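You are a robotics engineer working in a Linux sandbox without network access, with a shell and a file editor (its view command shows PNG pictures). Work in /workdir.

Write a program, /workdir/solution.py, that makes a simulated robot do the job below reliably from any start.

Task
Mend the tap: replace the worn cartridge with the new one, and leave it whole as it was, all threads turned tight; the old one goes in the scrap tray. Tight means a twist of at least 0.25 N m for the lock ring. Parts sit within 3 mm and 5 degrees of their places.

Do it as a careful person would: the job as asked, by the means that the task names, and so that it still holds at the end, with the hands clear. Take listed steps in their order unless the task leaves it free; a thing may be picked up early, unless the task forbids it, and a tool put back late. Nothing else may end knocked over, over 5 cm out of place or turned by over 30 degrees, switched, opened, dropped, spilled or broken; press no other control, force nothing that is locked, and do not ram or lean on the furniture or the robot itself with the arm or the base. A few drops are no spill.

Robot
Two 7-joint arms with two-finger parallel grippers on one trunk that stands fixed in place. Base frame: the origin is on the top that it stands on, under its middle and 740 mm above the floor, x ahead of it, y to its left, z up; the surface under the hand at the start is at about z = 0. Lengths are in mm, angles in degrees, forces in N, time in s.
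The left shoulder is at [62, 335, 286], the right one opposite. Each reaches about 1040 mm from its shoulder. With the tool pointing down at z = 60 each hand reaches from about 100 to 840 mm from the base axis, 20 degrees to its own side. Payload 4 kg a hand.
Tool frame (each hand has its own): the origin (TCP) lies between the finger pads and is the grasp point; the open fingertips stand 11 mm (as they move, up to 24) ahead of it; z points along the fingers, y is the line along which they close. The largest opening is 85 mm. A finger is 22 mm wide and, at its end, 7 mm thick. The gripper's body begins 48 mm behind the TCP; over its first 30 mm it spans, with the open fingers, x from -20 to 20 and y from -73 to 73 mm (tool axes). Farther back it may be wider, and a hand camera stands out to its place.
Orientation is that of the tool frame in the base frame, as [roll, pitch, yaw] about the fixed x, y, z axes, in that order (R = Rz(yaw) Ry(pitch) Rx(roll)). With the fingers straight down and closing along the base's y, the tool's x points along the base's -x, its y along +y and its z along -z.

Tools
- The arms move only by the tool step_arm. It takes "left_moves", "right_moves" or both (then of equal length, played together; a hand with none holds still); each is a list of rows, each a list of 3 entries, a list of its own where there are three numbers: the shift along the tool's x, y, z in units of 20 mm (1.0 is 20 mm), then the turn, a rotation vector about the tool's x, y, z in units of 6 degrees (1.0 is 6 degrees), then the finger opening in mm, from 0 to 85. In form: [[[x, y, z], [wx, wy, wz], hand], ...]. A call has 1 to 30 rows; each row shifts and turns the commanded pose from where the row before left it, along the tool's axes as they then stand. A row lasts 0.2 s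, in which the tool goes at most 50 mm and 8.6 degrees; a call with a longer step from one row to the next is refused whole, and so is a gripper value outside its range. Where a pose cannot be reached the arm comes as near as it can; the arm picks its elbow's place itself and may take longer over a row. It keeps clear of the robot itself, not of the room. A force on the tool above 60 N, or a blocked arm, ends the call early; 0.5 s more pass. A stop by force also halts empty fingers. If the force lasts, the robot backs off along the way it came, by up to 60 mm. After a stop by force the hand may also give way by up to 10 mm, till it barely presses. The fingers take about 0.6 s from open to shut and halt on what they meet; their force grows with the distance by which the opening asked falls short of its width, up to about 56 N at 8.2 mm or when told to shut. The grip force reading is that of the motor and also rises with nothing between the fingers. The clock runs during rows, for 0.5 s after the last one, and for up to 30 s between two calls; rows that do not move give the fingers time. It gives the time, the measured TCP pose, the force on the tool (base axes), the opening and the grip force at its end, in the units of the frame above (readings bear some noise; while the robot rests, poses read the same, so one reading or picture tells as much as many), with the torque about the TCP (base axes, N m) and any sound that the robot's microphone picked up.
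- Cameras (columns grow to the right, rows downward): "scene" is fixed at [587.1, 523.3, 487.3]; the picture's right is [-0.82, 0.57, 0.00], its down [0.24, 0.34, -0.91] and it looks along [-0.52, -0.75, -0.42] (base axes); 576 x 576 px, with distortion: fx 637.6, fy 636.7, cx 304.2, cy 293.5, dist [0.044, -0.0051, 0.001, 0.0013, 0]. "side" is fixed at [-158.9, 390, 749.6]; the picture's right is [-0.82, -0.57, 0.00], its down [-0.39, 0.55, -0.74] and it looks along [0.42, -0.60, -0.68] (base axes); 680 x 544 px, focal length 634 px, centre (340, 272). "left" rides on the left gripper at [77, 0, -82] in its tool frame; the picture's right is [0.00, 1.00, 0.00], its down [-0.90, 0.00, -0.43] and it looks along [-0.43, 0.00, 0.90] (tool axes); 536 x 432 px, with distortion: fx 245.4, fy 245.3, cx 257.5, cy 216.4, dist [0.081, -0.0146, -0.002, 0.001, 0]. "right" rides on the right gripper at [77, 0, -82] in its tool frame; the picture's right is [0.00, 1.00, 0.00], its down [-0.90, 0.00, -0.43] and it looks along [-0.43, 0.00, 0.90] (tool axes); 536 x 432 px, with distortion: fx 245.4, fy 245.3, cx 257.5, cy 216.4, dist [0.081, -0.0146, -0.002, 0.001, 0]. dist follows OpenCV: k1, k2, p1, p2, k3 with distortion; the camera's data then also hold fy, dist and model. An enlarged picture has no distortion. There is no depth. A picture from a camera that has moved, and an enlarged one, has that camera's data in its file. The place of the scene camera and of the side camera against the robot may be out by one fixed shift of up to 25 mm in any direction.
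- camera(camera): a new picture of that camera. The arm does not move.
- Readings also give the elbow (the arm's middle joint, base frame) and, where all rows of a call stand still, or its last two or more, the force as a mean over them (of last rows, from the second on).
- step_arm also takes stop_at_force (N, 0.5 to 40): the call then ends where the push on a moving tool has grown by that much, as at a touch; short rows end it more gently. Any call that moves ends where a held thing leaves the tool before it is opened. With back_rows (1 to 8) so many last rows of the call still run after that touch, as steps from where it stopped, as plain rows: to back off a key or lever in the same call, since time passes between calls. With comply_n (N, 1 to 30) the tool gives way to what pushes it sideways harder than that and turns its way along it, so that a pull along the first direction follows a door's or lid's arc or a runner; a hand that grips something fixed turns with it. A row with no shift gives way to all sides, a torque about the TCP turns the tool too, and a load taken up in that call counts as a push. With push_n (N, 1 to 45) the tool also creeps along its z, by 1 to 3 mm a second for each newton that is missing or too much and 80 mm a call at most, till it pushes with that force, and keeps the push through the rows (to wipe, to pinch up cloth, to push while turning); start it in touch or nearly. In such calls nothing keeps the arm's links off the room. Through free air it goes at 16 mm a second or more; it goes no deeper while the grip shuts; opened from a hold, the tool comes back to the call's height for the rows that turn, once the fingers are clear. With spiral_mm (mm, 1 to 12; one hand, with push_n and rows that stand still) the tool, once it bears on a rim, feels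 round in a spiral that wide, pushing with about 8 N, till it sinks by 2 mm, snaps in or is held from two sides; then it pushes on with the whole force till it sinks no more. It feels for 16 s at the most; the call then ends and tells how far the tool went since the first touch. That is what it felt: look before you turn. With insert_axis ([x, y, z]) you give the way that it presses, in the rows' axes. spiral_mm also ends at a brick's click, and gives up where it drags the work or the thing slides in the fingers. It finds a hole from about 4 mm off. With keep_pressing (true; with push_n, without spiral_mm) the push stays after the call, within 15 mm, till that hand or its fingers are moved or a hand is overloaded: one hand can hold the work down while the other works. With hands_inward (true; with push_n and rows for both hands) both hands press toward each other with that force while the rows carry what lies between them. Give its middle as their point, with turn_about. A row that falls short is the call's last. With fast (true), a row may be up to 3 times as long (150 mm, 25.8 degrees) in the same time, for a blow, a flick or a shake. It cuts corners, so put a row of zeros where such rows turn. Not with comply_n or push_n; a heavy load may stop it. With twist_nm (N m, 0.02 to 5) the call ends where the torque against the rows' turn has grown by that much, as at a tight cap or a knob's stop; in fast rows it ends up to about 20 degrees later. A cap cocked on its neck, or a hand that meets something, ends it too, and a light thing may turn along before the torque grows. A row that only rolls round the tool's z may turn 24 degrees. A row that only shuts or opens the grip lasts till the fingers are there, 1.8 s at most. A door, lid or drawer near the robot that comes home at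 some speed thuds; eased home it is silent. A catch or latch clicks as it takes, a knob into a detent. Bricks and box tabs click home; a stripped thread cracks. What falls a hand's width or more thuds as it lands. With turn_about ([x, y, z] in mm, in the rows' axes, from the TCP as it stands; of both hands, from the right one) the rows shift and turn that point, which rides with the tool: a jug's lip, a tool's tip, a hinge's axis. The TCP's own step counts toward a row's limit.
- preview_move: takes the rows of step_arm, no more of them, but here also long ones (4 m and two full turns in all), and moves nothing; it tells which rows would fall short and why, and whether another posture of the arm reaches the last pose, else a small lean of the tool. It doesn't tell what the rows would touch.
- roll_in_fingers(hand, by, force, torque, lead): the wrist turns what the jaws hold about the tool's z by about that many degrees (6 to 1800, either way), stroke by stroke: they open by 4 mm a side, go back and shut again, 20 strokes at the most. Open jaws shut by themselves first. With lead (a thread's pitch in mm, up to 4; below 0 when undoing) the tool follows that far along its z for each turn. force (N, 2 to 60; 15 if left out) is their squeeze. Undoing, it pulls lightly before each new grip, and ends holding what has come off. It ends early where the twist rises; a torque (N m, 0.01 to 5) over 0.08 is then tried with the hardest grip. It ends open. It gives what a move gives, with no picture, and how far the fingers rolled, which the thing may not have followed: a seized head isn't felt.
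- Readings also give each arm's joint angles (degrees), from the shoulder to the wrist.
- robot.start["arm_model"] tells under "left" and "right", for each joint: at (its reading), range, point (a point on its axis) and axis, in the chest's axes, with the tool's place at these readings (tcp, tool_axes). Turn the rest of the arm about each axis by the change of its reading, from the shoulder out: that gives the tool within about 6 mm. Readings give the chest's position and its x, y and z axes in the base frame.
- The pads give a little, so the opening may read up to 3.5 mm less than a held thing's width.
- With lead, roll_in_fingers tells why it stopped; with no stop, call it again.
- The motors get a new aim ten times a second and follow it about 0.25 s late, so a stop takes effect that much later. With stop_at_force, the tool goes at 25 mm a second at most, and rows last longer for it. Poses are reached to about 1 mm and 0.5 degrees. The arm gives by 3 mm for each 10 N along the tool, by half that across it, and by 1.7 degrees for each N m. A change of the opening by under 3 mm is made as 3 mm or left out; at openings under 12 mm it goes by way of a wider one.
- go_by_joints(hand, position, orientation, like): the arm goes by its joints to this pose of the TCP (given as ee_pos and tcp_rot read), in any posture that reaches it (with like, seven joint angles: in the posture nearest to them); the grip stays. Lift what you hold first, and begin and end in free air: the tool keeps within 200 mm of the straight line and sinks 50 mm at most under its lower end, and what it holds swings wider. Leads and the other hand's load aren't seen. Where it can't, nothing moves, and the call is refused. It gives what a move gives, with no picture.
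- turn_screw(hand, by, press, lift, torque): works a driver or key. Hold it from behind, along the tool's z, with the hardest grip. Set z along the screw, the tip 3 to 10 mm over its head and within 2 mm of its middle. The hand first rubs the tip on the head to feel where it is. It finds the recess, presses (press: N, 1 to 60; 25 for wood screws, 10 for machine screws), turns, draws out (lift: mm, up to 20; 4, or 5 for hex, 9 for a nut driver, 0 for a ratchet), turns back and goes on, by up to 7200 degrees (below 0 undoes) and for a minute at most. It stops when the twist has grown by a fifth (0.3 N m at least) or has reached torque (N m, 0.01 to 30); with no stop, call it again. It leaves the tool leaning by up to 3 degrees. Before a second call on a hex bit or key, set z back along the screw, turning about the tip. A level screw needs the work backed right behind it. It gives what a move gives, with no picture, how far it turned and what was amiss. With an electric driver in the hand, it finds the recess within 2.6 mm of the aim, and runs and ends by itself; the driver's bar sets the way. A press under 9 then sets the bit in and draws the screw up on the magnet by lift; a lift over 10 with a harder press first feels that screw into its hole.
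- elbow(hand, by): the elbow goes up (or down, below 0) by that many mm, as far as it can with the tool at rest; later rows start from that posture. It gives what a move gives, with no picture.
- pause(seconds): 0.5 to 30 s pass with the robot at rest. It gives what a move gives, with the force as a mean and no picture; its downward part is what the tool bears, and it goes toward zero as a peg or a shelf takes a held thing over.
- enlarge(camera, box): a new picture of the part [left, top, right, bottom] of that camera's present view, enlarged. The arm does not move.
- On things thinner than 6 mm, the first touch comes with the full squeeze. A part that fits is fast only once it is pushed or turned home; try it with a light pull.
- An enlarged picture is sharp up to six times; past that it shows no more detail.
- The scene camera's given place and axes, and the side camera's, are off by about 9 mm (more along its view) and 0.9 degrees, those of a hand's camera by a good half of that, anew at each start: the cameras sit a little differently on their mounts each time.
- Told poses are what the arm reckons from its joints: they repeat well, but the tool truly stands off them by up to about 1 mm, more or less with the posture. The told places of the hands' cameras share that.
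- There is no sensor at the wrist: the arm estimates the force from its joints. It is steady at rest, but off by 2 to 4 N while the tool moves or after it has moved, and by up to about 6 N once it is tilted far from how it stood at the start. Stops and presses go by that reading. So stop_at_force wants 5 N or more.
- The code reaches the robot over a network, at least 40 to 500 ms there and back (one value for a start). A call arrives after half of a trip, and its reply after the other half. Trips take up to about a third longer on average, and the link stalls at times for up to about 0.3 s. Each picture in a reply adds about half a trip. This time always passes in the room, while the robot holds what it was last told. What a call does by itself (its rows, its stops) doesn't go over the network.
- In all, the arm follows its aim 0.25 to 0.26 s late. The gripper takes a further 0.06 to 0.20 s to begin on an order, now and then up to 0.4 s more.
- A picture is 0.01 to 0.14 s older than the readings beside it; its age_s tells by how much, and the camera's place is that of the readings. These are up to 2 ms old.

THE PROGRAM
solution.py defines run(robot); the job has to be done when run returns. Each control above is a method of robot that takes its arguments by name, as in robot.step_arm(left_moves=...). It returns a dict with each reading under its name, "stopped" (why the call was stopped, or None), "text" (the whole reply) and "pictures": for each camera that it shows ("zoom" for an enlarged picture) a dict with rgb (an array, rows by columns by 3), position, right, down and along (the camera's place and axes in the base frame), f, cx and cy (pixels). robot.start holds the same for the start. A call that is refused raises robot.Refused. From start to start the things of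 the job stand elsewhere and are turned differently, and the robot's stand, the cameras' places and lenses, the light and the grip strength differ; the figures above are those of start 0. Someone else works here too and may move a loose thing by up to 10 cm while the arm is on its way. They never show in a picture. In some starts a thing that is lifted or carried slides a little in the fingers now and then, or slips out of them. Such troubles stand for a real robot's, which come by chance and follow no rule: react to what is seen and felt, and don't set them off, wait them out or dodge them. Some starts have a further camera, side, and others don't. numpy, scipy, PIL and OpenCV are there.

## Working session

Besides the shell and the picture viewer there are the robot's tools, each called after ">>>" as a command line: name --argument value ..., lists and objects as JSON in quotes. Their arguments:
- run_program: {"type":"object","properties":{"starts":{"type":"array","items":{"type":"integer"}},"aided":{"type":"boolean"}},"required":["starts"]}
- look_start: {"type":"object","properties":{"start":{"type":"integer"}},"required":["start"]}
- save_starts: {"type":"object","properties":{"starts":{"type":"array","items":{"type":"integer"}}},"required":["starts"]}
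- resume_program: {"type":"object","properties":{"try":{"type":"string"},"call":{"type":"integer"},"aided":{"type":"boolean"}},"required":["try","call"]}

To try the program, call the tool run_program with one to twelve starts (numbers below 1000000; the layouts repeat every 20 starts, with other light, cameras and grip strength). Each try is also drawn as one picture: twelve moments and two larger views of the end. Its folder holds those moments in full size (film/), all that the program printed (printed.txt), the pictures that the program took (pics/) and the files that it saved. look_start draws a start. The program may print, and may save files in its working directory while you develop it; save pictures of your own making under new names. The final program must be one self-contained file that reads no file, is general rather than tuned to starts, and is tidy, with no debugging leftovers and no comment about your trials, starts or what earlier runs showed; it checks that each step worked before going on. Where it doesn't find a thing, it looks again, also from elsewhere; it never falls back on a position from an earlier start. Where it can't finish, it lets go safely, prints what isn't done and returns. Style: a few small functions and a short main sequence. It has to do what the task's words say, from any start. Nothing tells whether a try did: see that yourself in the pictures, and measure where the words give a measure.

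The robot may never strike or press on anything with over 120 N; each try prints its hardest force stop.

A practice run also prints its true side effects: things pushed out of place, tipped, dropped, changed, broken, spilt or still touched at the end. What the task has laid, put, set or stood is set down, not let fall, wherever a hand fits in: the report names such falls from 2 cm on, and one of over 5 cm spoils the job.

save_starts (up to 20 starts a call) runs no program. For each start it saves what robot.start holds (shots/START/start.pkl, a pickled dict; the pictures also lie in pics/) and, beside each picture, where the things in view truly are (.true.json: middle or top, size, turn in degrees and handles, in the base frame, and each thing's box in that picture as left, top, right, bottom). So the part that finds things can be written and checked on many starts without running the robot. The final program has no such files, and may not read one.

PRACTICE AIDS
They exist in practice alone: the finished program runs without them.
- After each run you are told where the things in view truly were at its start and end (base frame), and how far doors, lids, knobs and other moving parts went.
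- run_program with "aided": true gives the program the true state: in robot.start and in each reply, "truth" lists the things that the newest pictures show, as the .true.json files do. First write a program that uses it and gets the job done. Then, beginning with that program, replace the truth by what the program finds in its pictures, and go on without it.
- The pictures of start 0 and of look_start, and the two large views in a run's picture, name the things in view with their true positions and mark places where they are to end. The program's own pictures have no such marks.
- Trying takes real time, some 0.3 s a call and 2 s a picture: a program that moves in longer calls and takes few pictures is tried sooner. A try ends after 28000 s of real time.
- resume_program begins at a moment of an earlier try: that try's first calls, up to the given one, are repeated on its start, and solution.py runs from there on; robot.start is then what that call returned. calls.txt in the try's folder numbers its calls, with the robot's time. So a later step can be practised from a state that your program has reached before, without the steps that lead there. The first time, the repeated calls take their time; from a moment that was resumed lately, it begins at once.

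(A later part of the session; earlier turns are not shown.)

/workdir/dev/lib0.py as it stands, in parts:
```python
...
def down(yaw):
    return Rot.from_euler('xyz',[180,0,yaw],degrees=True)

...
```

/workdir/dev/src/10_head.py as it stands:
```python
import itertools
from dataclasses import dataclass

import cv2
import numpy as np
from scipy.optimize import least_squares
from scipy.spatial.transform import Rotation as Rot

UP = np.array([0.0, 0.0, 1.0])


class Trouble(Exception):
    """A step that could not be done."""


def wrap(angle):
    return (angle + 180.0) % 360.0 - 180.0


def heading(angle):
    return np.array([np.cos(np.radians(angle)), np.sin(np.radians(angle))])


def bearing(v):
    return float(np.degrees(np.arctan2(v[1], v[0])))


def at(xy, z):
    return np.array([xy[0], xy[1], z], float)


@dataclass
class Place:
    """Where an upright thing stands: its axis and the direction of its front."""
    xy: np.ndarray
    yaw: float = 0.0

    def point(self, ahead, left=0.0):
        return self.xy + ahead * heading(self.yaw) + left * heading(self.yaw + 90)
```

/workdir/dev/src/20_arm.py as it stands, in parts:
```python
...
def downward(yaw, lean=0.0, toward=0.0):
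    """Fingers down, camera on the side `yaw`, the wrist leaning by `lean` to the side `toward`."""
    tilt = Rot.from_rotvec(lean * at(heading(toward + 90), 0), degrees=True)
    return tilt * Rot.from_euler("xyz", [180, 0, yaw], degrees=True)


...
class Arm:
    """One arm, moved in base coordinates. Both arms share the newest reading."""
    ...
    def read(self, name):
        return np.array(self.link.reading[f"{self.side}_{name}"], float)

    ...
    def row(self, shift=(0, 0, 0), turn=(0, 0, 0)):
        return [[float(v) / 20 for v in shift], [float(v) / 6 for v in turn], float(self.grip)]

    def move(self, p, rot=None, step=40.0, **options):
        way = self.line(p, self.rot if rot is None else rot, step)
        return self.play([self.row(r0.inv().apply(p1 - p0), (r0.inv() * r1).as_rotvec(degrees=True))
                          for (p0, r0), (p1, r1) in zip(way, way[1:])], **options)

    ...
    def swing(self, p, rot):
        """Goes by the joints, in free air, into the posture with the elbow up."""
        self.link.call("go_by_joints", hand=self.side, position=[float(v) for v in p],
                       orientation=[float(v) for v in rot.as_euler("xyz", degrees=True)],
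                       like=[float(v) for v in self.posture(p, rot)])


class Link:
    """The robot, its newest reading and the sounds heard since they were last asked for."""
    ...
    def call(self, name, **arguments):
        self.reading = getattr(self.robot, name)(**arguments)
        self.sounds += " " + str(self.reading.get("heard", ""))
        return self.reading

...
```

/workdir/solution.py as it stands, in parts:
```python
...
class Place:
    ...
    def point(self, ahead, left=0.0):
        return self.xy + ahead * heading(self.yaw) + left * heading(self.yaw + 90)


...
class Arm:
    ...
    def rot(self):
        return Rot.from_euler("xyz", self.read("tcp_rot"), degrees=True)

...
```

```bash
cd /workdir; cp solution.py dev/base_solution.py; cat dev/src/10_head.py dev/src/20_arm.py - > solution.py <<'EOF'
def run(robot):
    link=Link(robot); R,L=Arm(link,'right'),Arm(link,'left')
    for a in (L,R): a.move(at(a.pos,430))
    L.swing(np.array([300,540,400.]),downward(90))
    R.move([290,-50,300],downward(-90)); print(R.read('joint angles'),R.read('elbow'))
    r=link.call('elbow',hand='right',by=300); print(r['text']); 
    def rows(arm,poses):
        way=[(arm.pos,arm.rot)]+poses
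        return [arm.row(r0.inv().apply(p1 - p0), (r0.inv() * r1).as_rotvec(degrees=True)) for (p0, r0), (p1, r1) in zip(way, way[1:])]
    for poses in ([(np.array([290,300,300.]),downward(90))],[(np.array([290,300,300.]),downward(90)),(np.array([290,0,300.]),downward(90))],[(np.array([1290,300,300.]),downward(90))]):
        r=robot.preview_move(left_moves=rows(L,poses)); print({k:v for k,v in r.items()})
    for d in (200,170,150,130,110,90):
      for yaw in (90,0,-90):
        r=robot.preview_move(left_moves=rows(L,[(np.array([290,300,300.]),downward(yaw)),(np.array([290,-50+d,300.]),downward(yaw))])); print(d,yaw,r['text'][:200])
    R.move([280,-100,450],downward(90,25.5,270)); robot.camera(camera='left'); robot.camera(camera='right')
    R.move([300,-450,450],downward(-90,25.5,90)); robot.camera(camera='right')
EOF
```

```text
(no output)
```

>>> run_program --starts '[9]'

```text
start 9: the program ran to its end; ended at 36 s after 32 calls; force stops 0; side effects: none; picture: runs/020_start9/film.png
truly, at the start (base frame, mm): new cartridge middle [209.0, -233.0, 36.0], turned 121.0 degrees; dome cover middle [290.0, -50.0, 110.0], turned -90.0 degrees; tap lever middle [290.0, -16.0, 144.0], turned -90.0 degrees; faucet scrap top [270.0, 195.0, 4.0], turned -90.0 degrees; leaflet middle [531.0, 50.0, 133.0], turned -93.0 degrees; tap body middle [290.0, -22.0, 55.0], turned -90.0 degrees; scrap tray middle [270.0, 195.0, 15.0], turned -90.0 degrees
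truly, at the end (base frame, mm): new cartridge middle [209.0, -233.0, 36.0], turned 121.0 degrees; dome cover middle [290.0, -50.0, 110.0], turned -90.0 degrees; tap lever middle [290.0, -16.0, 144.0], turned -90.0 degrees; faucet scrap top [270.0, 195.0, 4.0], turned -90.0 degrees
0]
left_tcp_rot: [179.9, 0.0, 89.7]
left_wrist_force: [1.9, -3.0, -1.2]
left_torque: [0.45, 0.33, 0.01]
left_opening: 85.2
left_finger_force: 0.0
left_joint angles: [-32.0, 0.3, 9.5, 89.2, -0.1, 90.4, -48.2]
left_elbow: [59.9, 336.0, 706.9]
right_ee_pos: [289.9, -49.7, 301.3]
right_tcp_rot: [-180.0, 0.1, -89.9]
right_wrist_force: [0.6, -0.3, 0.0]
right_torque: [0.04, -0.03, -0.08]
right_opening: 85.2
right_finger_force: 0.1
right_joint angles: [26.8, 10.1, -28.1, 97.8, 4.9, 73.2, -145.8]
right_elbow: [126.0, -303.0, 701.0]
right hand out of reach, approached as far as the arm can: row 1
chest position: [-0.1, 0.0, 285.9]
chest axes: [[1.0, 0.0, 0.0], [0.0, 1.0, 0.0], [0.0, 0.0, 1.0]]
{'stopped': None, 'text': 'every row is in reach', 'every row is in reach': '', 'pictures': {}}
{'stopped': None, 'text': 'left hand would fall short: row 2 (row 2: the arm would meet the other arm; short by 50.0 mm and 0.0 degrees; no clear posture reaches the last pose from here; it does with the tool turned by [0.0, 15.0, 0.0] degrees about the base axes)', 'left hand would fall short': 'row 2 (row 2: the arm would meet the other arm; short by 50.0 mm and 0.0 degrees; no clear posture reaches the last pose from here; it does with the tool turned by [0.0, 15.0, 0.0] degrees about the base axes)', 'pictures': {}}
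{'stopped': None, 'text': 'left hand would fall short: row 1 (row 1: joint 6 at its end (1 is at the shoulder); short by 637.0 mm and 0.0 degrees; no clear posture reaches the last pose from here)', 'left hand would fall short': 'row 1 (row 1: joint 6 at its end (1 is at the shoulder); short by 637.0 mm and 0.0 degrees; no clear posture reaches the last pose from here)', 'pictures': {}}
200 90 every row is in reach
200 0 every row is in reach
200 -90 every row is in reach
170 90 every row is in reach
170 0 every row is in reach
170 -90 every row is in reach
150 90 every row is in reach
150 0 every row is in reach
150 -90 every row is in reach
130 90 every row is in reach
130 0 every row is in reach
130 -90 every row is in reach
110 90 every row is in reach
110 0 every row is in reach
110 -90 every row is in reach
90 90 left hand would fall short: row 2 (row 2: the arm would meet the other arm; short by 11.0 mm and 0.0 degrees; another posture of the arm reaches the last pose)
90 0 left hand would fall short: row 2 (row 2: the arm would meet the other arm; short by 11.0 mm and 0.0 degrees; another posture of the arm reaches the last pose)
90 -90 every row is in reach
```

```bash
cd /workdir; mkdir -p dev/old; mv dev/src/* dev/old/; 
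cat > dev/src/10_head.py <<'EOF'
"""Mends a mixer tap: takes it apart, scraps the worn cartridge and rebuilds it round the new one.

The right hand does the work and finds everything with its own camera. The left hand holds
the tap down when a pull would lift it. Lengths are in mm, angles in degrees, forces in N.
"""
import itertools
from dataclasses import dataclass, replace

import cv2
import numpy as np
from scipy.optimize import minimize
from scipy.spatial.transform import Rotation as Rot

UP = np.array([0.0, 0.0, 1.0])


class Trouble(Exception):
    """A step that could not be done."""


class Dropped(Trouble):
    """The part in the hand has slipped out."""


def wrap(angle):
    return (angle + 180.0) % 360.0 - 180.0


def heading(angle):
    return np.array([np.cos(np.radians(angle)), np.sin(np.radians(angle))])


def bearing(v):
    return float(np.degrees(np.arctan2(v[1], v[0])))


def at(xy, z):
    return np.array([xy[0], xy[1], z], float)


def spin(yaw):
    return Rot.from_euler("z", yaw, degrees=True)


@dataclass(frozen=True)
class Pose:
    """A frame: of a tool, of a camera or of a thing, whose origin is the middle of its foot."""
    p: np.ndarray
    rot: Rot

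    def __mul__(self, other):
        return Pose(self.p + self.rot.apply(other.p), self.rot * other.rot)

    def inverse(self):
        return Pose(-self.rot.inv().apply(self.p), self.rot.inv())

    def apply(self, points):
        return self.p + self.rot.apply(points)

    def raised(self, by):
        return Pose(self.p + by * UP, self.rot)

    def level(self, z):
        return Pose(at(self.p, z), self.rot)

    def backed(self, by):
        return Pose(self.apply(-by * UP), self.rot)

    def off(self, other):
        """How far two poses are apart, a degree counting as a millimetre."""
        return max(np.linalg.norm(self.p - other.p), np.degrees((self.rot.inv() * other.rot).magnitude()))

    @property
    def yaw(self):
        return bearing(self.rot.apply([1, 0, 0]))


def standing(xy, yaw=0.0, z=0.0):
    return Pose(at(xy, z), spin(yaw))


def downward(yaw, lean=0.0):
    """Fingers down and the camera on the side `yaw`, to which the wrist leans by `lean`."""
    return spin(yaw) * Rot.from_euler("xy", [180, lean], degrees=True)


def yaw_and_tilt(rot):
    back = -rot.apply(UP)
    axis = np.cross(UP, back)
    tilt = axis / max(np.linalg.norm(axis), 1e-9) * np.arccos(np.clip(back[2], -1, 1))
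    return bearing((Rot.from_rotvec(-tilt) * rot).apply([1, 0, 0])), tilt
EOF
cat > dev/src/15_things.py <<'EOF'


# ---------------------------------------------------------------- the things

@dataclass(frozen=True)
class Thing:
    """Its x axis points to its front: the spout, the handle, a cartridge's rib.

    `blocks` enclose it; each is x, y, half length, half width, rounding, bottom, top.
    """
    name: str
    blocks: tuple


@dataclass(frozen=True)
class Part(Thing):
    width: float            # between the fingers
    tips: float             # height of the fingertips over its foot when it is held
    seat: float             # height of its foot in the tap
    turns: tuple            # sides on which the camera may be when it is held
    front: float = 0.0      # direction of its front in the tap


ANY_SIDE = tuple(range(0, 360, 30))
TRUNK = Thing("trunk", ((0, 0, 0, 0, 57, 0, 50), (-22, 0, 92, 24, 10, 0, 118),
                        (60, 330, 0, 0, 52, 0, 330), (60, -330, 0, 0, 52, 0, 330),
                        *((-0.27 * (z - 110), 0, 0, 0, 24, z - 25, z + 25) for z in range(135, 800, 50))))
TAP = Thing("tap", ((0, 0, 72, 54, 0, 0, 18), (0, 0, 0, 0, 30, 0, 110), (64, 0, 64, 17, 0, 45, 92)))
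TRAY = Thing("scrap tray", ((0, 0, 55, 55, 0, 0, 30),))
LEAFLET = Thing("leaflet", tuple((z / 4, 0, 97 - z / 4, 210, 0, z, z + 22) for z in range(0, 264, 22)))
LEVER = Part("lever", ((0, 0, 0, 0, 24, 0, 27), *((x, 0, 0, 0, 14, 15, 38) for x in (35, 57, 79))),
             width=48, tips=2.0, seat=125, turns=(180, 0))
DOME = Part("dome", ((0, 0, 0, 0, 28, 0, 24),), width=56, tips=3.0, seat=98, turns=ANY_SIDE)
RING = Part("lock ring", ((0, 0, 0, 0, 25, 0, 15),), width=50, tips=2.0, seat=100, turns=ANY_SIDE)
NEW = Part("new cartridge", ((0, 0, 0, 0, 20, 0, 21), (0, 0, 0, 0, 20, 21, 42), (0, 0, 0, 0, 12, 42, 71)),
           width=10, tips=56.5, seat=70, turns=(0, 90, 270, 180), front=-90)
WORN = replace(NEW, name="worn cartridge")


def gaps(balls, thing, pose):
    """How far each ball (x, y, z, radius) is from a thing."""
    b = np.array(thing.blocks, float)[:, None, :]
    local = pose.inverse().apply(balls[:, :3])
    flat = np.linalg.norm(np.maximum(np.abs(local[:, :2] - b[..., :2]) - b[..., 2:4], 0), axis=-1) - b[..., 4]
    high = np.maximum(b[..., 5] - local[:, 2], local[:, 2] - b[..., 6])
    return np.hypot(np.maximum(flat, 0), np.maximum(high, 0)).min(axis=0) - balls[:, 3]


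def part_balls(part, pose):
    b = np.array(part.blocks, float)
    return np.c_[pose.apply(np.c_[b[:, :2], b[:, 5:].mean(axis=1)]), np.hypot(b[:, 4], (b[:, 6] - b[:, 5]) / 2)]
EOF
cat > dev/src/20_arm.py <<'EOF'


# ---------------------------------------------------------------- the arms

UPPER_ARM, FOREARM, HAND_LENGTH = 421.0, 314.5, 309.5


def tip_ahead(opening):
    """How far the fingertips stand ahead of the TCP."""
    return np.sqrt(57.0 ** 2 - (opening / 2 - 6) ** 2) - 33.0


def fingertips(point, rot, opening):
    """The tool's pose that has the lowest corner of the fingertips level with a point."""
    corner = 11 * abs(rot.apply([1, 0, 0])[2])
    return Pose(point + corner * UP, rot).backed(tip_ahead(opening))


def hand_balls(pose, opening):
    """The hand as balls: rows of x, y, z, radius."""
    w, tip = opening / 2, tip_ahead(opening)
    side = [(x, w + 4, tip - z, 6) for x in (-6, 6) for z in (6, 16)]
    side += [(0, w + 11, tip - 36, 16), (0, w / 2 + 32, tip - 56, 20), (0, w / 4 + 42, -62, 21), (52, 25, -150, 27)]
    middle = [(0, 0, -70, 30), (0, 0, -100, 42), (0, 0, -135, 47), (0, 0, -175, 49), (0, 0, -220, 50),
              (0, 0, -265, 52), (0, 0, -310, 58), (81, 0, -92, 22), (55, 0, -108, 16)]
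    balls = np.array(side + [(x, -y, z, r) for x, y, z, r in side] + middle, float)
    return np.c_[pose.apply(balls[:, :3]), balls[:, 3]]


class Link:
    """The robot, its newest reading and the sounds heard since they were last asked for."""

    def __init__(self, robot):
        self.robot, self.reading, self.sounds = robot, robot.start, ""

    def call(self, name, **arguments):
        self.reading = getattr(self.robot, name)(**arguments)
        self.sounds += " " + str(self.reading.get("heard", ""))
        return self.reading

    def heard(self, sound):
        sounds, self.sounds = self.sounds, ""
        return sound in sounds


class Arm:
    """One arm, moved in the base frame. `load` is the part it holds and `hold` that part's pose in the tool."""

    def __init__(self, link, side):
        self.link, self.side = link, side
        self.sign = 1 if side == "right" else -1
        self.shoulder = np.array([60.0, -330.0 * self.sign, 286.0])
        self.opening, self.load, self.hold = 85.0, None, None

    def read(self, name):
        return np.array(self.link.reading[f"{self.side}_{name}"], float)

    @property
    def pose(self):
        return Pose(self.read("ee_pos"), Rot.from_euler("xyz", self.read("tcp_rot"), degrees=True))

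    @property
    def z(self):
        return self.read("ee_pos")[2]

    @property
    def lift(self):
        """The upward force on the tool."""
        return self.read("wrist_force")[2]

    def balls(self, pose):
        if self.load is None:
            return hand_balls(pose, self.opening)
        return np.r_[hand_balls(pose, self.load.width), part_balls(self.load, pose * self.hold)]

    def body(self):
        """The whole arm as balls, as it stands."""
        joints = [self.shoulder, self.read("elbow"), self.pose.backed(HAND_LENGTH).p]
        links = np.vstack([np.linspace(a, b, 8) for a, b in zip(joints, joints[1:])])
        return np.r_[hand_balls(self.pose, self.read("opening")), np.c_[links, np.full(len(links), 55)]]

    def outward(self, pose):
        return bearing(pose.backed(HAND_LENGTH).p - self.shoulder)

    def posture(self, pose, twist=160):
        """Joint angles with the elbow up, or None where the pose is not comfortably in reach."""
        wrist = pose.backed(HAND_LENGTH).p - self.shoulder
        d = np.linalg.norm(wrist)
        if not 253 < d < 715 or np.hypot(*wrist[:2]) < 90 or abs(bearing(wrist)) > 150:
            return None
        bend = np.degrees(np.arccos((d * d - UPPER_ARM ** 2 - FOREARM ** 2) / (2 * UPPER_ARM * FOREARM)))
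        rise = np.degrees(np.arccos(wrist[2] / d) - np.arcsin(FOREARM * np.sin(np.radians(bend)) / d))
        forearm = Rot.from_euler("ZY", [bearing(wrist), rise + bend], degrees=True)
        m = (forearm.inv() * pose.rot * spin(180)).as_matrix()
        swivel = (bearing(m[:2, 2]) + 90) % 180 - 90
        nod = np.degrees(np.arctan2(m[:2, 2] @ heading(swivel), m[2, 2]))
        both = np.degrees(np.arctan2(m[1, 0] - m[0, 1], m[0, 0] + m[1, 1]))
        if abs(nod) > 110 or abs(both) > twist:
            return None
        s = self.sign
        return [s * bearing(wrist), rise, 0.0, bend, -s * swivel, nod, -s * wrap(both - swivel)]

    def line(self, start, end, step=40.0):
        """Poses on the straight way between two poses, turning the way round that the wrist allows."""
        (yaw0, tilt0), (yaw1, tilt1) = yaw_and_tilt(start.rot), yaw_and_tilt(end.rot)
        turn = wrap(yaw1 - yaw0)
        if abs(turn) > 15:
            out0, out1 = self.outward(start), self.outward(end)
            twist = self.sign * self.read("joint angles")[6]
            turn = wrap(out1 - out0) + wrap(yaw1 - out1) - (twist + wrap(yaw0 - out0 - twist))
        angle = np.hypot(turn, np.degrees(np.linalg.norm(tilt1 - tilt0)))
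        n = int(np.ceil(max(np.linalg.norm(end.p - start.p) / step, angle / 7, 1)))
        return [Pose(start.p + t * (end.p - start.p),
                     Rot.from_rotvec(tilt0 + t * (tilt1 - tilt0)) * downward(yaw0 + t * turn))
                for t in np.linspace(0, 1, n + 1)]

    def row(self, shift=(0, 0, 0), turn=(0, 0, 0)):
        return [[float(v) / 20 for v in shift], [float(v) / 6 for v in turn], 0.0 if self.load else float(self.opening)]

    def play(self, rows, **options):
        """Runs rows; gives the reason if they were stopped."""
        for i in range(0, len(rows), 30):
            stopped = self.link.call("step_arm", **{f"{self.side}_moves": rows[i:i + 30]}, **options)["stopped"]
            if self.load and self.read("opening") < self.load.width - 6:
                part, self.load = self.load, None
                raise Dropped(f"the {part.name} slipped out of the fingers")
            if stopped:
                return stopped
        return None

    def move(self, pose, step=40.0, **options):
        """Goes straight to a pose; tells whether nothing stopped it."""
        for _ in range(3):
            way = self.line(self.pose, pose, step)
            steps = [a.inverse() * b for a, b in zip(way, way[1:])]
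            stopped = self.play([self.row(s.p, s.rot.as_rotvec(degrees=True)) for s in steps], **options)
            if not stopped or "left the tool" not in stopped:
                break
        return not stopped

    def settle(self, pose, within=0.6):
        for _ in range(4):
            if self.pose.off(pose) > within:
                self.move(pose, 10)

    def nudge(self, up):
        """Shifts the commanded pose up or down, which keeps whatever force the arm already exerts."""
        self.play([self.row(self.pose.rot.inv().apply(up * UP))])

    def touch(self, z, force=6.0):
        """Sinks until something is felt; False if it reached z untouched."""
        return not self.move(self.pose.level(z), 3, stop_at_force=force)

    def jaws(self, opening):
        self.load, self.opening = None, opening
        self.play([self.row()])

    def swing(self, pose):
        """Goes by the joints, in free air, into the posture with the elbow up."""
        self.link.call("go_by_joints", hand=self.side, position=pose.p.tolist(),
                       orientation=pose.rot.as_euler("xyz", degrees=True).tolist(),
                       like=[float(v) for v in self.posture(pose, 180)])
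EOF
cat > dev/src/50_job.py <<'EOF'


# ---------------------------------------------------------------- planning

HIGH = 440.0
PARKED = Pose(np.array([320.0, 560.0, 400.0]), downward(130))


def opening_for(part):
    return part.width + 24.0


def hold_on(part, turn, lean=0.0):
    """The pose of a part in the tool when it is held from a given side."""
    return fingertips(part.tips * UP, downward(turn, lean), part.width).inverse()


class Room:
    """Where the things are, and where that leaves room for a hand."""

    def __init__(self):
        self.at = {TRUNK: standing((0, 0))}
        self.fitted = [WORN, RING, DOME, LEVER]

    def seat(self, part):
        return self.at[TAP] * standing((0, 0), part.front, part.seat)

    def things(self):
        return {**self.at, **{part: self.seat(part) for part in self.fitted if TAP in self.at}}

    def gaps(self, balls, but=()):
        return np.min([gaps(balls, thing, pose) for thing, pose in self.things().items() if thing not in but], axis=0)

    def leeway(self, arm, pose, opening, but=()):
        """The hand's clearance at a pose and on its way there from behind and above; -inf out of reach."""
        way = [pose, pose.backed(70)]
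        if any(arm.posture(q) is None for q in way):
            return -np.inf
        way += [way[1].raised(by) for by in (60, 130)]
        return self.gaps(np.vstack([hand_balls(q, opening) for q in way]), but).min()

    def leeway_at_tap(self, arm, part, hold):
        return self.leeway(arm, self.seat(part) * hold.inverse(), opening_for(part), [TAP, part, *self.fitted])

    def grasp(self, arm, part, place):
        """The best hold on a part, and whether it will also do for working at the tap."""
        def judge(turn, lean):
            hold = hold_on(part, turn, lean)
            leeway = self.leeway(arm, place * hold.inverse(), opening_for(part), [part])
            direct = lean == 0 and self.leeway_at_tap(arm, part, hold) > 10
            return 3 * min(leeway, 15) - abs(lean) + 20 * direct - part.turns.index(turn) / 9, leeway, hold, direct

        for leans in ([0], [10, -10, 20, -20, 30, -30, 40, -40, 0]):
            _, leeway, hold, direct = max((judge(t, lean) for t in part.turns for lean in leans), key=lambda j: j[0])
            if direct and leeway > 12:
                break
        if leeway < 0:
            raise Trouble(f"no way to get the fingers round the {part.name}")
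        return hold, direct

    def spot(self, arm, free):
        """A free place near the tap for the part in the hand, where it is easy to take again."""
        grid = np.array(list(itertools.product(range(100, 620, 20), range(-640, 200, 20))), float)
        reach = np.linalg.norm(grid - arm.shoulder[:2], axis=1)
        cost = np.linalg.norm(grid - self.at[TAP].p[:2], axis=1) + np.maximum(340 - reach, 0)
        space = self.gaps(np.c_[grid, np.full(len(grid), 20), np.zeros(len(grid))])
        for elbow_room in (105, 85, 65):
            for xy in grid[[i for i in np.argsort(cost) if space[i] > elbow_room and 270 < reach[i] < 600]]:
                for turn in (0, 30, -30, 60, -60, 90, -90, 135, -135, 180):
                    place = standing(xy, self.seat(arm.load).yaw + turn)
                    body = part_balls(arm.load, place)
                    if (free(body) and self.gaps(body).min() > elbow_room - 50
                            and self.leeway(arm, place * arm.hold.inverse(), opening_for(arm.load)) > 20
                            and self.grasp(arm, arm.load, place)[1]):
                        return place
        raise Trouble(f"no free place for the {arm.load.name}")

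    def route(self, arm, other, goal):
        """The corners of the lowest clear way to a pose: up, across and down."""
        others = other.body()
        for z in np.arange(max(arm.z, goal.p[2]), max(arm.z, HIGH) + 25, 20):
            across = arm.line(arm.pose.level(z), goal.level(z), 25)
            balls = np.vstack([arm.balls(q) for q in across])
            apart = np.linalg.norm(balls[:, None, :3] - others[:, :3], axis=-1) - balls[:, 3:] - others[:, 3]
            if self.gaps(balls).min() > 20 and apart.min() > 20 and all(arm.posture(q, 180) for q in across):
                return [across[0], across[-1], goal]
        return None

    def steadying(self, arm, other):
        """Where the idle hand can press on the tap's plate with its shut fingers."""
        others, side = other.body(), bearing(arm.shoulder - self.at[TAP].p)

        def judge(x, y, turn, lean):
            pose = fingertips(self.at[TAP].apply([x, y, 18]), downward(side + turn, lean), 0)
            way = [pose.backed(by) for by in (0, 60, 130, 200)]
            if any(arm.posture(q) is None for q in way):
                return -np.inf, pose
            balls = np.vstack([hand_balls(q, 0) for q in way + [way[-1].raised(80)]])
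            apart = np.linalg.norm(balls[:, None, :3] - others[:, :3], axis=-1) - balls[:, 3:] - others[:, 3]
            return min(self.gaps(balls[balls[:, 2] > 36]).min() + 8, apart.min() - 8, 22) - abs(turn) / 30, pose

        points = [(55, 38), (55, -38), (25, 43), (25, -43)]
        score, pose = max((judge(x, y, turn, lean) for x, y in points for turn in range(-105, 106, 15)
                           for lean in (20, 30, 40)), key=lambda j: j[0])
        return pose if score > 5 else None


# ---------------------------------------------------------------- the job

class Job:
    def __init__(self, robot):
        self.link = Link(robot)
        self.hand, self.helper = Arm(self.link, "right"), Arm(self.link, "left")
        self.room = Room()
        self.eyes = Eyes(self)
        self.thread = 0.0

    def travel(self, goal, arm=None):
        """Takes a hand to a pose in free air; where the arm gets stuck it is swung into a fresh posture."""
        arm = arm or self.hand
        corners = self.room.route(arm, self.helper if arm is self.hand else self.hand, goal)
        if corners is None:
            raise Trouble("no clear way for the hand")
        for corner in corners:
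            if arm.pose.off(corner) > 1.5 and not arm.move(corner):
                raise Trouble("the hand met something on its way")
            if arm.pose.off(corner) > 5:
                arm.move(arm.pose.level(HIGH))
                arm.swing(goal.level(HIGH))
                arm.move(goal)
                break
        if arm.pose.off(goal) > 5:
            raise Trouble("a place is out of the hand's reach")

    def prepare(self):
        for arm in (self.helper, self.hand):
            arm.move(arm.pose.level(HIGH))
        self.helper.swing(PARKED)
        self.eyes.survey()
        self.eyes.calibrate()

    # taking

    def over_tap(self, tool, height):
        """Hovers over a pose at the tap, a little back so that the camera sees its top, and measures the tap."""
        for _ in range(4):
            before = self.room.at[TAP]
            self.travel((before * tool * standing((-20 if self.hand.load else 0, 0))).raised(height))
            if self.eyes.measure_tap() and self.room.at[TAP].off(before) < 4:
                return self.room.at[TAP] * tool
        raise Trouble("the tap cannot be made out")

    def close_on(self, part, hold, pose):
        """Feels its way down round a part and grips it; tells whether the part is between the fingers."""
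        hand = self.hand
        hand.move(pose.backed(35), 15)
        if hand.move(pose, 5, stop_at_force=8):
            hand.settle(pose)
            hand.jaws(0)
            if abs(hand.read("opening") - part.width) < 3:
                hand.load, hand.hold = part, hold
                return True
            hand.jaws(opening_for(part))
        hand.move(pose.backed(70), 15)
        return False

    def take_off(self, part):
        hand = self.hand
        hand.opening = opening_for(part)
        if part is RING:
            turn = hand.outward(Pose(self.room.at[TAP].p, downward(0))) - STROKE / 2 - self.room.at[TAP].yaw
            hold = hold_on(part, turn)
        else:
            holds = [hold_on(part, turn) for turn in part.turns]
            hold = max(holds, key=lambda h: min(self.room.leeway_at_tap(hand, part, h), 20))
        for _ in range(3):
            pose = self.over_tap(standing((0, 0), part.front, part.seat) * hold.inverse(), 75)
            if self.close_on(part, hold, pose):
                self.unscrew(pose) if part is RING else self.pull(26 if part is WORN else 3)
                self.room.fitted.remove(part)
                hand.move(pose.raised(155 - part.seat if part is not WORN else 52), 10)
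                return
        raise Trouble(f"the {part.name} cannot be gripped")

    def pull(self, stroke):
        """Pulls the gripped part up, step by step, till it has come `stroke` and hangs free."""
        hand, start, idle = self.hand, self.hand.pose, self.hand.lift
        steadied = False
        try:
            for _ in range(70):
                hand.nudge(1.0 if hand.z - start.p[2] < 2 else 2.5)
                risen, force = hand.z - start.p[2], idle - hand.lift
                if risen > stroke and force < 8:
                    return
                if force > 50 or (steadied and risen > stroke + 8):
                    break
                if not steadied and (force > 21 or risen > stroke + 3):
                    hand.nudge(-3 - risen * (risen > stroke))
                    steadied = True
                    self.steady()
            raise Trouble(f"the {hand.load.name} does not come off")
        finally:
            if steadied:
                self.helper.move(self.helper.pose.raised(8), 10)
                self.helper.move(self.helper.pose.backed(200), 25)
                self.travel(PARKED, self.helper)

    def steady(self):
        """Presses the tap's plate down with the left hand."""
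        helper, pose = self.helper, self.room.steadying(self.helper, self.hand)
        if pose is None:
            raise Trouble("no room to hold the tap down")
        helper.opening = 0
        self.travel(pose.raised(8).backed(200), helper)
        helper.move(pose.raised(8).backed(30), 25)
        helper.move(pose.raised(8), 5, stop_at_force=8)
        idle = helper.lift
        helper.touch(pose.p[2] - 8)
        for _ in range(8):
            if helper.lift - idle < 18:
                helper.nudge(-1.5)

    def pick_up(self, part):
        """Takes a loose part off the table; tells whether that hold will do at the tap."""
        hand, room = self.hand, self.room
        hand.opening = opening_for(part)
        for _ in range(8):
            before = room.at[part]
            hold, direct = room.grasp(hand, part, before)
            self.travel((before * hold.inverse()).backed(75))
            if not self.eyes.measure(part):
                self.eyes.search(part)
            elif room.at[part].off(before) < 5 and self.close_on(part, hold, room.at[part] * hold.inverse()):
                del room.at[part]
                hand.move(hand.pose.raised(30), 10)
                return direct
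        raise Trouble(f"the {part.name} cannot be picked up")

    # screwing

    def regrip(self, pose):
        self.hand.jaws(RING.width + 12)
        turn = wrap(self.hand.pose.yaw - pose.yaw + 180) + 180
        turn = turn - 360 if self.hand.sign * self.hand.read("joint angles")[6] < 0 else turn
        self.hand.play([self.hand.row(turn=[0, 0, turn / 15])] * 15)
        self.hand.settle(pose, 0.8)
        self.hand.jaws(0)
        if abs(self.hand.read("opening") - RING.width) > 3:
            raise Trouble("the fingers missed the lock ring")
        self.hand.load = RING

    def turn(self, angle, rate, torque):
        """Screws in (undoes below 0), following the thread; gives the angle turned and whether it got stiff."""
        hand, before = self.hand, self.hand.pose.yaw
        n = int(np.ceil(abs(angle) / rate))
        stopped = hand.play([hand.row([0, 0, PITCH * angle / 360 / n], [0, 0, angle / n])] * n, twist_nm=torque)
        return (np.sign(angle) * (before - hand.pose.yaw) + 45) % 360 - 45, bool(stopped)

    def unscrew(self, start):
        """Undoes the ring stroke by stroke, under a light pull that frees it at the thread's end."""
        hand, turned = self.hand, 0.0
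        for stroke in range(12):
            self.thread = turned
            if stroke:
                self.regrip(start.raised(PITCH * turned / 360))
                hand.nudge(2.0)
            else:
                turned += self.turn(-10, 2, 1.5)[0]
            turned += self.turn(-STROKE + 10 * (stroke == 0), 12, 1.0)[0]
            z = hand.z
            if z - start.p[2] > 4.5:
                hand.nudge(3)
                if hand.z - z > 1.5:
                    return
                hand.nudge(-3)
        raise Trouble("the lock ring does not come off")

    def tighten(self):
        """Screws the ring down, slowly towards the thread's end, till the wrist feels that it is tight."""
        hand, start, turned = self.hand, self.hand.pose, 0.0
        for stroke in range(12):
            if stroke:
                self.regrip(start.raised(-PITCH * turned / 360))
            hand.nudge(-0.5 if stroke else -2.0)
            angle, stiff = self.turn(STROKE, 12 if turned + STROKE < self.thread + 30 else 4, 0.35)
            turned += angle
            for _ in range(16 * stiff):
                hand.play([hand.row(turn=[0, 0, 1.5])])
                if hand.read("torque")[2] > TIGHT:
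                    if turned < self.thread - 180:
                        raise Trouble("the lock ring binds before it is home")
                    return
        raise Trouble("the lock ring does not get tight")

    # putting

    def let_go(self, place):
        part = self.hand.load
        self.hand.jaws(opening_for(part))
        self.hand.move(self.hand.pose.backed(75), 20)
        if place is not None:
            self.room.at[part] = place

    def set_down(self, place):
        hand = self.hand
        pose = place * hand.hold.inverse()
        hand.move(pose.raised(15), 20)
        if not hand.touch(pose.p[2] - 8) or hand.z > pose.p[2] + 6:
            hand.move(pose.raised(75), 20)
            return False
        self.let_go(place)
        return True

    def park(self):
        """Sets the part in the hand down on a free patch of the table."""
        part = self.hand.load
        for _ in range(3):
            place = self.room.spot(self.hand, self.eyes.free)
            self.travel((place * self.hand.hold.inverse()).raised(45))
            self.eyes.measure_hold()
            if self.set_down(place):
                return
            self.room.at[Thing(f"something at {place.p}", part.blocks)] = place
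        raise Trouble(f"the {part.name} cannot be set down")

    def scrap(self):
        """Stands the worn cartridge in the tray."""
        hand, room = self.hand, self.room
        for _ in range(5):
            tray = room.at[TRAY]
            places = [tray * standing(xy, yaw, 4) for xy in [(0, 0), *(22 * heading(a) for a in range(0, 360, 45))]
                      for yaw in range(0, 360, 30)]
            place = max(places, key=lambda q: min(room.leeway(hand, q * hand.hold.inverse(), 34, [TRAY]), 30)
                        - np.linalg.norm(q.p - tray.p) / 10)
            self.travel((place * hand.hold.inverse()).raised(75))
            self.eyes.measure_hold()
            if not self.eyes.measure(TRAY):
                self.eyes.search(TRAY)
            elif room.at[TRAY].off(tray) < 8 and self.set_down(place):
                return
        raise Trouble("the worn cartridge cannot be put into the tray")

    def lower_into_tap(self, part):
        """Lines the part up over the tap and lowers it; tells whether it went down to its seat."""
        hand, room = self.hand, self.room
        front = part.front
        if part is RING:
            start = hand.outward(Pose(room.at[TAP].p, downward(0))) + STROKE / 2
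            front = start - room.at[TAP].yaw - hand.hold.inverse().yaw
        seat = standing((0, 0), front, part.seat)
        clear = (114 if part is NEW else 145) - part.seat
        self.over_tap(seat * hand.hold.inverse(), clear + 55)
        self.eyes.measure_hold()
        pose = room.at[TAP] * seat * hand.hold.inverse()
        hand.move(pose.raised(clear + 15), 15)
        hand.move(pose.raised(clear), 8)
        hand.settle(pose.raised(clear), 0.5)
        rest = pose.p[2] + {RING: 6, NEW: 22}.get(part, 1.5)
        hand.touch(rest - 6)
        if hand.z > rest + 3:
            hand.play([hand.row()] * 3, push_n=8, spiral_mm=3)
            hand.touch(rest - 6)
        if hand.z < rest + 3:
            return pose
        hand.move(pose.raised(clear + 15), 10)
        return None

    def press(self, part, pose):
        """Presses the dome or the lever home with the fingertips, till it snaps."""
        hand = self.hand
        gap, top = (30.0, 24.5) if part is DOME else (0.0, 26.5)
        tips = fingertips(self.room.seat(part).apply(top * UP), downward(pose.yaw), gap)
        hand.jaws(opening_for(part))
        hand.move(tips.raised(18), 20)
        hand.jaws(gap)
        idle = hand.lift
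        hand.touch(tips.p[2] - 4)
        snapped = self.link.heard("snap")
        while not snapped and hand.lift - idle < 50 and hand.z > tips.p[2] - 6:
            hand.nudge(-1.2)
            snapped = self.link.heard("snap")
        hand.move(tips.raised(50), 20)
        if not snapped:
            raise Trouble(f"the {part.name} does not snap home")

    def push_in(self, pose):
        """Pushes the cartridge down to the floor of its bore."""
        hand = self.hand
        for force in (25, 38):
            hand.touch(pose.p[2] - 12, force)
            if hand.z < pose.p[2] + 2.5:
                return
        raise Trouble("the new cartridge does not go home")

    def fit(self):
        """Builds the part in the hand into the tap."""
        part = self.hand.load
        self.link.heard("snap")
        pose = next(filter(None, (self.lower_into_tap(part) for _ in range(4))), None)
        if pose is None:
            raise Trouble(f"the {part.name} does not go onto the tap")
        self.room.fitted.append(part)
        if part in (DOME, LEVER):
            self.press(part, pose)
        else:
            self.tighten() if part is RING else self.push_in(pose)
            self.let_go(None)

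    def bring(self, part, put):
        """Takes a part and puts it where it belongs, fetching it again if it slips out on the way."""
        for _ in range(8):
            try:
                if part in self.room.fitted:
                    self.take_off(part)
                elif not self.pick_up(part) and put == self.fit:
                    self.park()
                    continue
                return put()
            except Dropped as mishap:
                print(mishap)
                self.eyes.recover(part)
        raise Trouble(f"the {part.name} cannot be kept in the fingers")

    def withdraw(self):
        """Sets down whatever is still held and takes the hand clear."""
        try:
            if self.hand.load:
                self.hand.move(self.hand.pose.raised(60), 10, stop_at_force=15)
                self.park()
        except Trouble as trouble:
            print(trouble)
        self.hand.jaws(85)
        self.hand.move(self.hand.pose.level(max(self.hand.z, 320)), 25)


STROKE, PITCH, TIGHT = 230.0, 2.0, 0.65


def run(robot):
    job = Job(robot)
    steps = [(LEVER, job.park), (DOME, job.park), (RING, job.park), (WORN, job.scrap),
             (NEW, job.fit), (RING, job.fit), (DOME, job.fit), (LEVER, job.fit)]
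    try:
        job.prepare()
        while steps:
            job.bring(*steps[0])
            del steps[0]
    except (Trouble, robot.Refused) as trouble:
        print(f"Stopped: {trouble}. Not done: " + ", ".join(f"{put.__name__} the {part.name}" for part, put in steps))
    job.withdraw()
EOF
cat > dev/src/eyes_truth.py <<'EOF'


import json
TN={NEW:'new cartridge',WORN:'worn cartridge',LEVER:'tap lever',DOME:'dome cover',RING:'lock ring',TAP:'tap body',TRAY:'faucet scrap',LEAFLET:'leaflet'}
MOUNT=Pose(np.array([77.,0,-82]),Rot.from_matrix(np.array([[0,1,0],[-.9026,0,-.4305],[-.4305,0,.9026]]).T))
class Eyes:
    def __init__(s,job):
        s.job=job; s.link=job.link; s.robot=job.link.robot; s.T={}; s.log=[]; s.lens=s.robot.start['pictures']['right']; s.rel0=None; s.was=None
        call=s.link.call
        def logged(name,**kw):
            r=call(name,**kw); s.watch(name,r,kw); return r
        s.link.call=logged; s.watch('start',s.robot.start,{})
    def watch(s,name,r,kw):
        R=s.job.hand; t0=s.link.reading['time_s']
        if r.get('heard'): print('   heard',r['heard'],t0)
        if name!='pic' and name!='start' and ('reach' in r['text'] or 'short' in r['text'] or 'spiral_mm' in kw or (r['stopped'] and 'asked' not in r['stopped'])): print('   !!',t0,R.pose.p,[l for l in r['text'].split('\n') if not l.startswith(('left_','right_','chest','time_s','left joints','right joints'))])
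        if name=='go_by_joints': print('   swing',t0)
        if 'twist_nm' in kw or 'stop_at_force' in kw and r['stopped']: print('   ',t0,{k:v for k,v in kw.items() if 'moves' not in k},R.pose.p,round(R.pose.yaw),R.read('wrist_force'),R.read('torque')[2],R.read('joint angles'),'STOP' if r['stopped'] else '')
        for t in r.get('truth',[]):
            old=s.T.get(t['name'])
            if old and 'centre' in t and t['name']!=TN.get(R.load) and (np.abs(np.subtract(old['centre'],t['centre'])).max()>2 or abs(old['tilt']-t['tilt'])>3):
                print('   MOVED',t0,t['name'],old['centre'],old['yaw'],'->',t['centre'],t['yaw'],t['tilt'],'hand',R.pose.p)
            s.T[t['name']]=t
        if R.load is not s.was: s.rel0=None; s.was=R.load
        if R.load and TN[R.load] in s.T and R.load not in s.job.room.fitted:
            t=s.T[TN[R.load]]
            rel=np.r_[R.pose.inverse().apply(np.array(t['centre'])),wrap(t['yaw']-yaw_and_tilt(R.pose.rot)[0]),t['tilt']]
            if s.rel0 is None: s.rel0=rel
            d=rel-s.rel0; d[3]=wrap(d[3])
            if np.abs(d[:3]).max()>2.2 or np.abs(d[3:]).max()>2.5:
                print('   SLID',t0,R.load.name,d.round(1),'hand',R.pose.p,'op',R.read('opening'),R.read('finger_force')); s.rel0=rel
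    def true(s,thing):
        t=s.T[TN[thing]]; c=t.get('centre') or t['top']; xy=np.array(c[:2]); yaw=t['yaw']; z=t.get('foot_top_z',[0])[0] if isinstance(thing,Part) else 0
        if thing is TAP: return standing(xy+28*heading(yaw),yaw+180)
        if thing is LEVER: return standing(xy+33.6*heading(yaw),yaw+180,z)
        if thing in(NEW,WORN): return standing(xy-1.3*heading(yaw+90),yaw+90,z)
        if thing is LEAFLET: return standing(xy,yaw+90)
        return standing(xy,yaw+180,z)
    def snap(s,tag,P=None,rad=None):
        R=s.job.hand
        if P is None: r=s.robot.camera(camera='right')
        else:
            x,y,z=(R.pose*MOUNT).inverse().apply(P); f=s.lens['f']; u,v,h=f*x/z+s.lens['cx'],f*y/z+s.lens['cy'],rad*f/z
            r=s.robot.enlarge(camera='right',box=[int(max(0,u-h)),int(max(0,v-h)),int(min(536,u+h)),int(min(432,v+h))])
        s.watch('pic',r,{})
        s.log.append(dict(tag=tag,truth=dict(s.T),p=list(R.pose.p),rot=list(R.read('tcp_rot')),opening=float(R.read('opening')),load=R.load and R.load.name,fitted=[p.name for p in s.job.room.fitted],t=s.link.reading['time_s']))
        json.dump(s.log,open('log.json','w'))
    def survey(s):
        R=s.job.hand
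        R.swing(Pose(np.array([300,-100,450.]),downward(90,-25.5))); s.snap('A')
        R.move(Pose(np.array([200,-120,450.]),downward(0,-25.5))); s.snap('B')
        R.move(Pose(np.array([300,-150,450.]),downward(-90,-25.5))); s.snap('C')
        for n in (TAP,TRAY,LEAFLET,NEW): s.job.room.at[n]=s.true(n)
    def calibrate(s):
        job=s.job; tap=job.room.at[TAP]; out=job.hand.outward(Pose(tap.p,downward(0)))
        for turn,z,x,y in [(-135,300,0,50),(-45,215,-10,0),(45,215,-10,0),(135,215,-10,0)]:
            job.travel(Pose(at(tap.p,z),downward(out+turn))*standing((x,y))); s.snap('cal_wide',at(tap.p,50),100); s.snap('cal',at(tap.p,145),40)
    def measure_tap(s):
        tap=s.job.room.at[TAP]; s.snap('tap_wide',at(tap.p,50),100); s.snap('tap_top',at(tap.p,122),42); s.job.room.at[TAP]=s.true(TAP); return True
    def measure(s,thing):
        before=s.job.room.at[thing]; s.snap('table_'+thing.name,before.apply([25 if thing is LEVER else 0,0,35 if thing in(NEW,WORN) else 15]),80 if thing in(LEVER,TRAY) else 55)
        if np.linalg.norm(s.true(thing).p-before.p)>20: return False
        s.job.room.at[thing]=s.true(thing); return True
    def search(s,thing):
        job=s.job; before=job.room.at[thing]; job.hand.move(job.hand.pose.level(300)); s.snap('search_'+thing.name); s.snap('searchzoom_'+thing.name,before.p,170)
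        job.room.at[thing]=s.true(thing)
    def measure_hold(s):
        R=s.job.hand; s.snap('held_'+R.load.name,(R.pose*R.hold).apply([0,0,40 if R.load in(NEW,WORN) else 12]),42)
        t=s.T[TN[R.load]]
        if t['tilt']>3: print('   tilted in hand',t); return
        new=R.pose.inverse()*s.true(R.load); print('   hold',R.load.name,(new.p-R.hold.p).round(1),np.degrees((R.hold.rot.inv()*new.rot).as_rotvec()).round(1))
        if R.load in(RING,DOME,NEW,WORN): new=Pose(new.p,R.hold.rot)
        R.hold=new
    def free(s,balls):
        return balls[:,0].max()<540 and balls[:,1].min()>-540
    def recover(s,part):
        job=s.job; R=job.hand; print('   DROP',part.name,s.link.reading['time_s'],R.pose.p); s.link.call('pause',seconds=1.5); R.jaws(85); s.snap('drop0'); R.move(R.pose.level(max(R.z,330))); s.snap('drop1')
        s.snap('drop2',at(R.pose.p,0),170)
        print('   fell to',s.T[TN[part]])
        if part in job.room.fitted: job.room.fitted.remove(part)
        if s.T[TN[part]]['tilt']>5 or s.true(part).p[2]>5:
            job.travel(Pose(np.array([200,-120,450.]),downward(0,-25.5))); s.snap('dropB'); print('   fell to',s.T[TN[part]])
            raise Trouble('not upright on the table')
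        job.room.at[part]=s.true(part)
_bring=None
EOF
cat > dev/tail_truth.py <<'EOF'
def _wrap(name):
    f=getattr(Job,name)
    def g(self,*a):
        print(name,self.link.reading['time_s'],[getattr(x,'name',getattr(x,'__name__',None)) or (np.r_[x.p,x.yaw].round(1) if isinstance(x,Pose) else x) for x in a],self.hand.read('joint angles'))
        return f(self,*a)
    g.__name__=name
    setattr(Job,name,g)
for n in 'take_off pick_up park scrap fit steady set_down press withdraw'.split(): _wrap(n)
EOF
cat > dev/build_truth.sh <<'EOF'
cd /workdir; cat dev/src/10_head.py dev/src/15_things.py dev/src/20_arm.py dev/src/eyes_truth.py dev/src/50_job.py dev/tail_truth.py > solution.py
EOF
bash dev/build_truth.sh; python3 -c "
import solution as s, numpy as np
from scipy.spatial.transform import Rotation as Rot
print(s.downward(30,20).apply([0,0,-1]), s.downward(30,20).apply([1,0,0]), s.downward(30,0).as_euler('xyz',degrees=True))
"
```

```text
[0.29619813 0.17101007 0.93969262] [ 0.81379768  0.46984631 -0.34202014] [180.   0.  30.]
```

```bash
cd /workdir; cat > dev/fake.py <<'EOF'
"""Planner test: kinematics only."""
import sys,json,glob,pickle,time,types,numpy as np
src=''.join(open('/workdir/dev/src/'+f).read() for f in ('10_head.py','15_things.py','20_arm.py','50_job.py'))
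S=types.ModuleType('S'); sys.modules['S']=S; exec(compile(src,'S','exec'),S.__dict__)
from S import *
def layout(i):
    T={}
    for f in glob.glob(f'/workdir/shots/{i}/pics/*.true.json'):
        j=json.load(open(f)); j=j if isinstance(j,list) else j.get('things',j)
        for t in j: T[t['name']]=t
    c=T['new cartridge']; l=T['leaflet']
    return {TAP:standing(T['dome cover']['centre'],90),TRAY:standing(T['faucet scrap']['top'],90),LEAFLET:standing(l['centre'],l['yaw']+90),NEW:standing(c['centre'],c['yaw']+90)}
class Fake:
    Refused=KeyError
    def __init__(s,i):
        s.start=pickle.load(open(f'/workdir/shots/{i}/start.pkl','rb')); s.r=dict(s.start); s.arms={}; s.worst=0; s.path=0
    def set(s,side,pose):
        a=s.arms[side]; q=a.posture(pose,180)
        if q is None: print('     out of reach',side,pose.p.round(),round(pose.yaw))
        else:
            s.r[side+'_joint angles']=q
            s.r[side+'_elbow']=a.shoulder+421*at(np.sin(np.radians(q[1]))*heading(a.sign*q[0]),np.cos(np.radians(q[1])))
        s.r[side+'_ee_pos']=pose.p; s.r[side+'_tcp_rot']=pose.rot.as_euler('xyz',degrees=True)
    def go_by_joints(s,hand,position,orientation,like):
        s.set(hand,Pose(np.array(position),Rot.from_euler('xyz',orientation,degrees=True))); return dict(s.r)
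    def step_arm(s,**kw):
        side='left' if 'left_moves' in kw else 'right'; a=s.arms[side]; p=a.pose
        for sh,w,g in kw[side+'_moves']:
            sh=np.array(sh)*20; w=np.array(w)*6
            assert np.linalg.norm(sh)<=50 and (np.linalg.norm(w)<=8.6 or (np.linalg.norm(w[:2])==0 and abs(w[2])<=24)),(sh,w)
            p=p*Pose(sh,Rot.from_rotvec(w,degrees=True))
            if a.load: s.path+=np.linalg.norm(sh)
        s.set(side,p); s.r[side+'_opening']=g if g else s.width
        return dict(s.r,stopped=None)
class Eyes:
    def __init__(s,job): s.job=job
    def survey(s):
        s.job.hand.swing(Pose(np.array([300,-150,450.]),downward(-90,-25.5))); s.job.room.at.update(LAY)
    def calibrate(s):
        job=s.job; tap=job.room.at[TAP]; out=job.hand.outward(Pose(tap.p,downward(0)))
        for turn,z,x,y in [(-135,300,0,50),(-45,215,-10,0),(45,215,-10,0),(135,215,-10,0)]:
            job.travel(Pose(at(tap.p,z),downward(out+turn))*standing((x,y)))
    def measure_tap(s): return True
    def measure(s,t):
        if RNG is not None and t not in s.__dict__.setdefault('moved',[]) and RNG.random()<0.5:
            s.moved.append(t); room=s.job.room
            for _ in range(100):
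                q=standing(room.at[t].p[:2]+RNG.uniform(50,100)*heading(RNG.uniform(0,360)),room.at[t].yaw+RNG.uniform(-20,20))
                b=part_balls(t,q) if t is not TRAY else np.array([[*q.p,70]])
                if room.gaps(b,[t]).min()>10: room.at[t]=q; print('   moved',t.name,q.p.round()); break
        return True
    def measure_hold(s): pass
    def free(s,balls): return balls[:,0].max()<540 and balls[:,1].min()>-600
S.Eyes=Eyes
def pull(s,stroke):
    if s.hand.load is LEVER: 
        p=s.room.steadying(s.helper,s.hand); print('   steady',p and (s.room.at[TAP].inverse()*p).p.round(),p and round(p.yaw))
        s.steady(); s.helper.move(s.helper.pose.backed(200),25); s.travel(PARKED,s.helper)
Job.pull=pull
def unscrew(s,start):
    s.turn(-STROKE,12,1); s.regrip(start); s.turn(-STROKE,12,1)
Job.unscrew=unscrew
def tighten(s):
    start=s.hand.pose; s.turn(STROKE,12,1); s.regrip(start); s.turn(STROKE,12,1)
Job.tighten=tighten
Job.push_in=lambda s,p:None
Job.press=lambda s,part,p:s.let_go(None)
def touch(s,z,force=6): s.move(s.pose.level(z+(8 if s.side=='left' else 6))); return True
Arm.touch=touch
co=Job.close_on
def close_on(s,part,hold,pose):
    s.link.robot.width=part.width
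    if part not in s.room.fitted: print('   grasp',part.name,s.room.at[part].p.round(),'turn',round(hold.inverse().yaw),'lean',round(np.degrees(np.linalg.norm(yaw_and_tilt(pose.rot)[1]))),'leeway',round(s.room.leeway(s.hand,pose,opening_for(part),[part])))
    return co(s,part,hold,pose)
Job.close_on=close_on
sd=Job.set_down
def set_down(s,place):
    print('   set',s.hand.load.name,place.p.round(),round(place.yaw)); return sd(s,place)
Job.set_down=set_down
ini=Job.__init__
def init(s,robot):
    ini(s,robot); robot.arms={'left':s.helper,'right':s.hand}; robot.width=0
Job.__init__=init
RNG=None
if __name__=='__main__':
    for a in sys.argv[1:]:
        i=int(a); LAY=layout(i%20); RNG=np.random.default_rng(i) if i>=20 else None; t=time.time(); print('==',i,LAY[TAP].p,LAY[LEAFLET].p); f=Fake(i%20); S.run(f); print('   cpu',round(time.time()-t,1),'carried',round(f.path))
EOF
python3 dev/fake.py 0 2 3 12 15 19
```

```text
== 0 [ 240. -100.    0.] [512. -49.   0.]Traceback (most recent call last):
  File "/workdir/dev/fake.py", line 87, in <module>
    i=int(a); LAY=layout(i%20); RNG=np.random.default_rng(i) if i>=20 else None; t=time.time(); print('==',i,LAY[TAP].p,LAY[LEAFLET].p); f=Fake(i%20); S.run(f); print('   cpu',round(time.time()-t,1),'carried',round(f.path))
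                                                                                                                                                       ~~~~~^^^
  File "S", line 748, in run
  File "S", line 443, in prepare
  File "/workdir/dev/fake.py", line 38, in survey
    s.job.hand.swing(Pose(np.array([300,-150,450.]),downward(-90,-25.5))); s.job.room.at.update(LAY)
    ~~~~~~~~~~~~~~~~^^^^^^^^^^^^^^^^^^^^^^^^^^^^^^^^^^^^^^^^^^^^^^^^^^^^^
  File "S", line 304, in swing
TypeError: 'NoneType' object is not iterable
```

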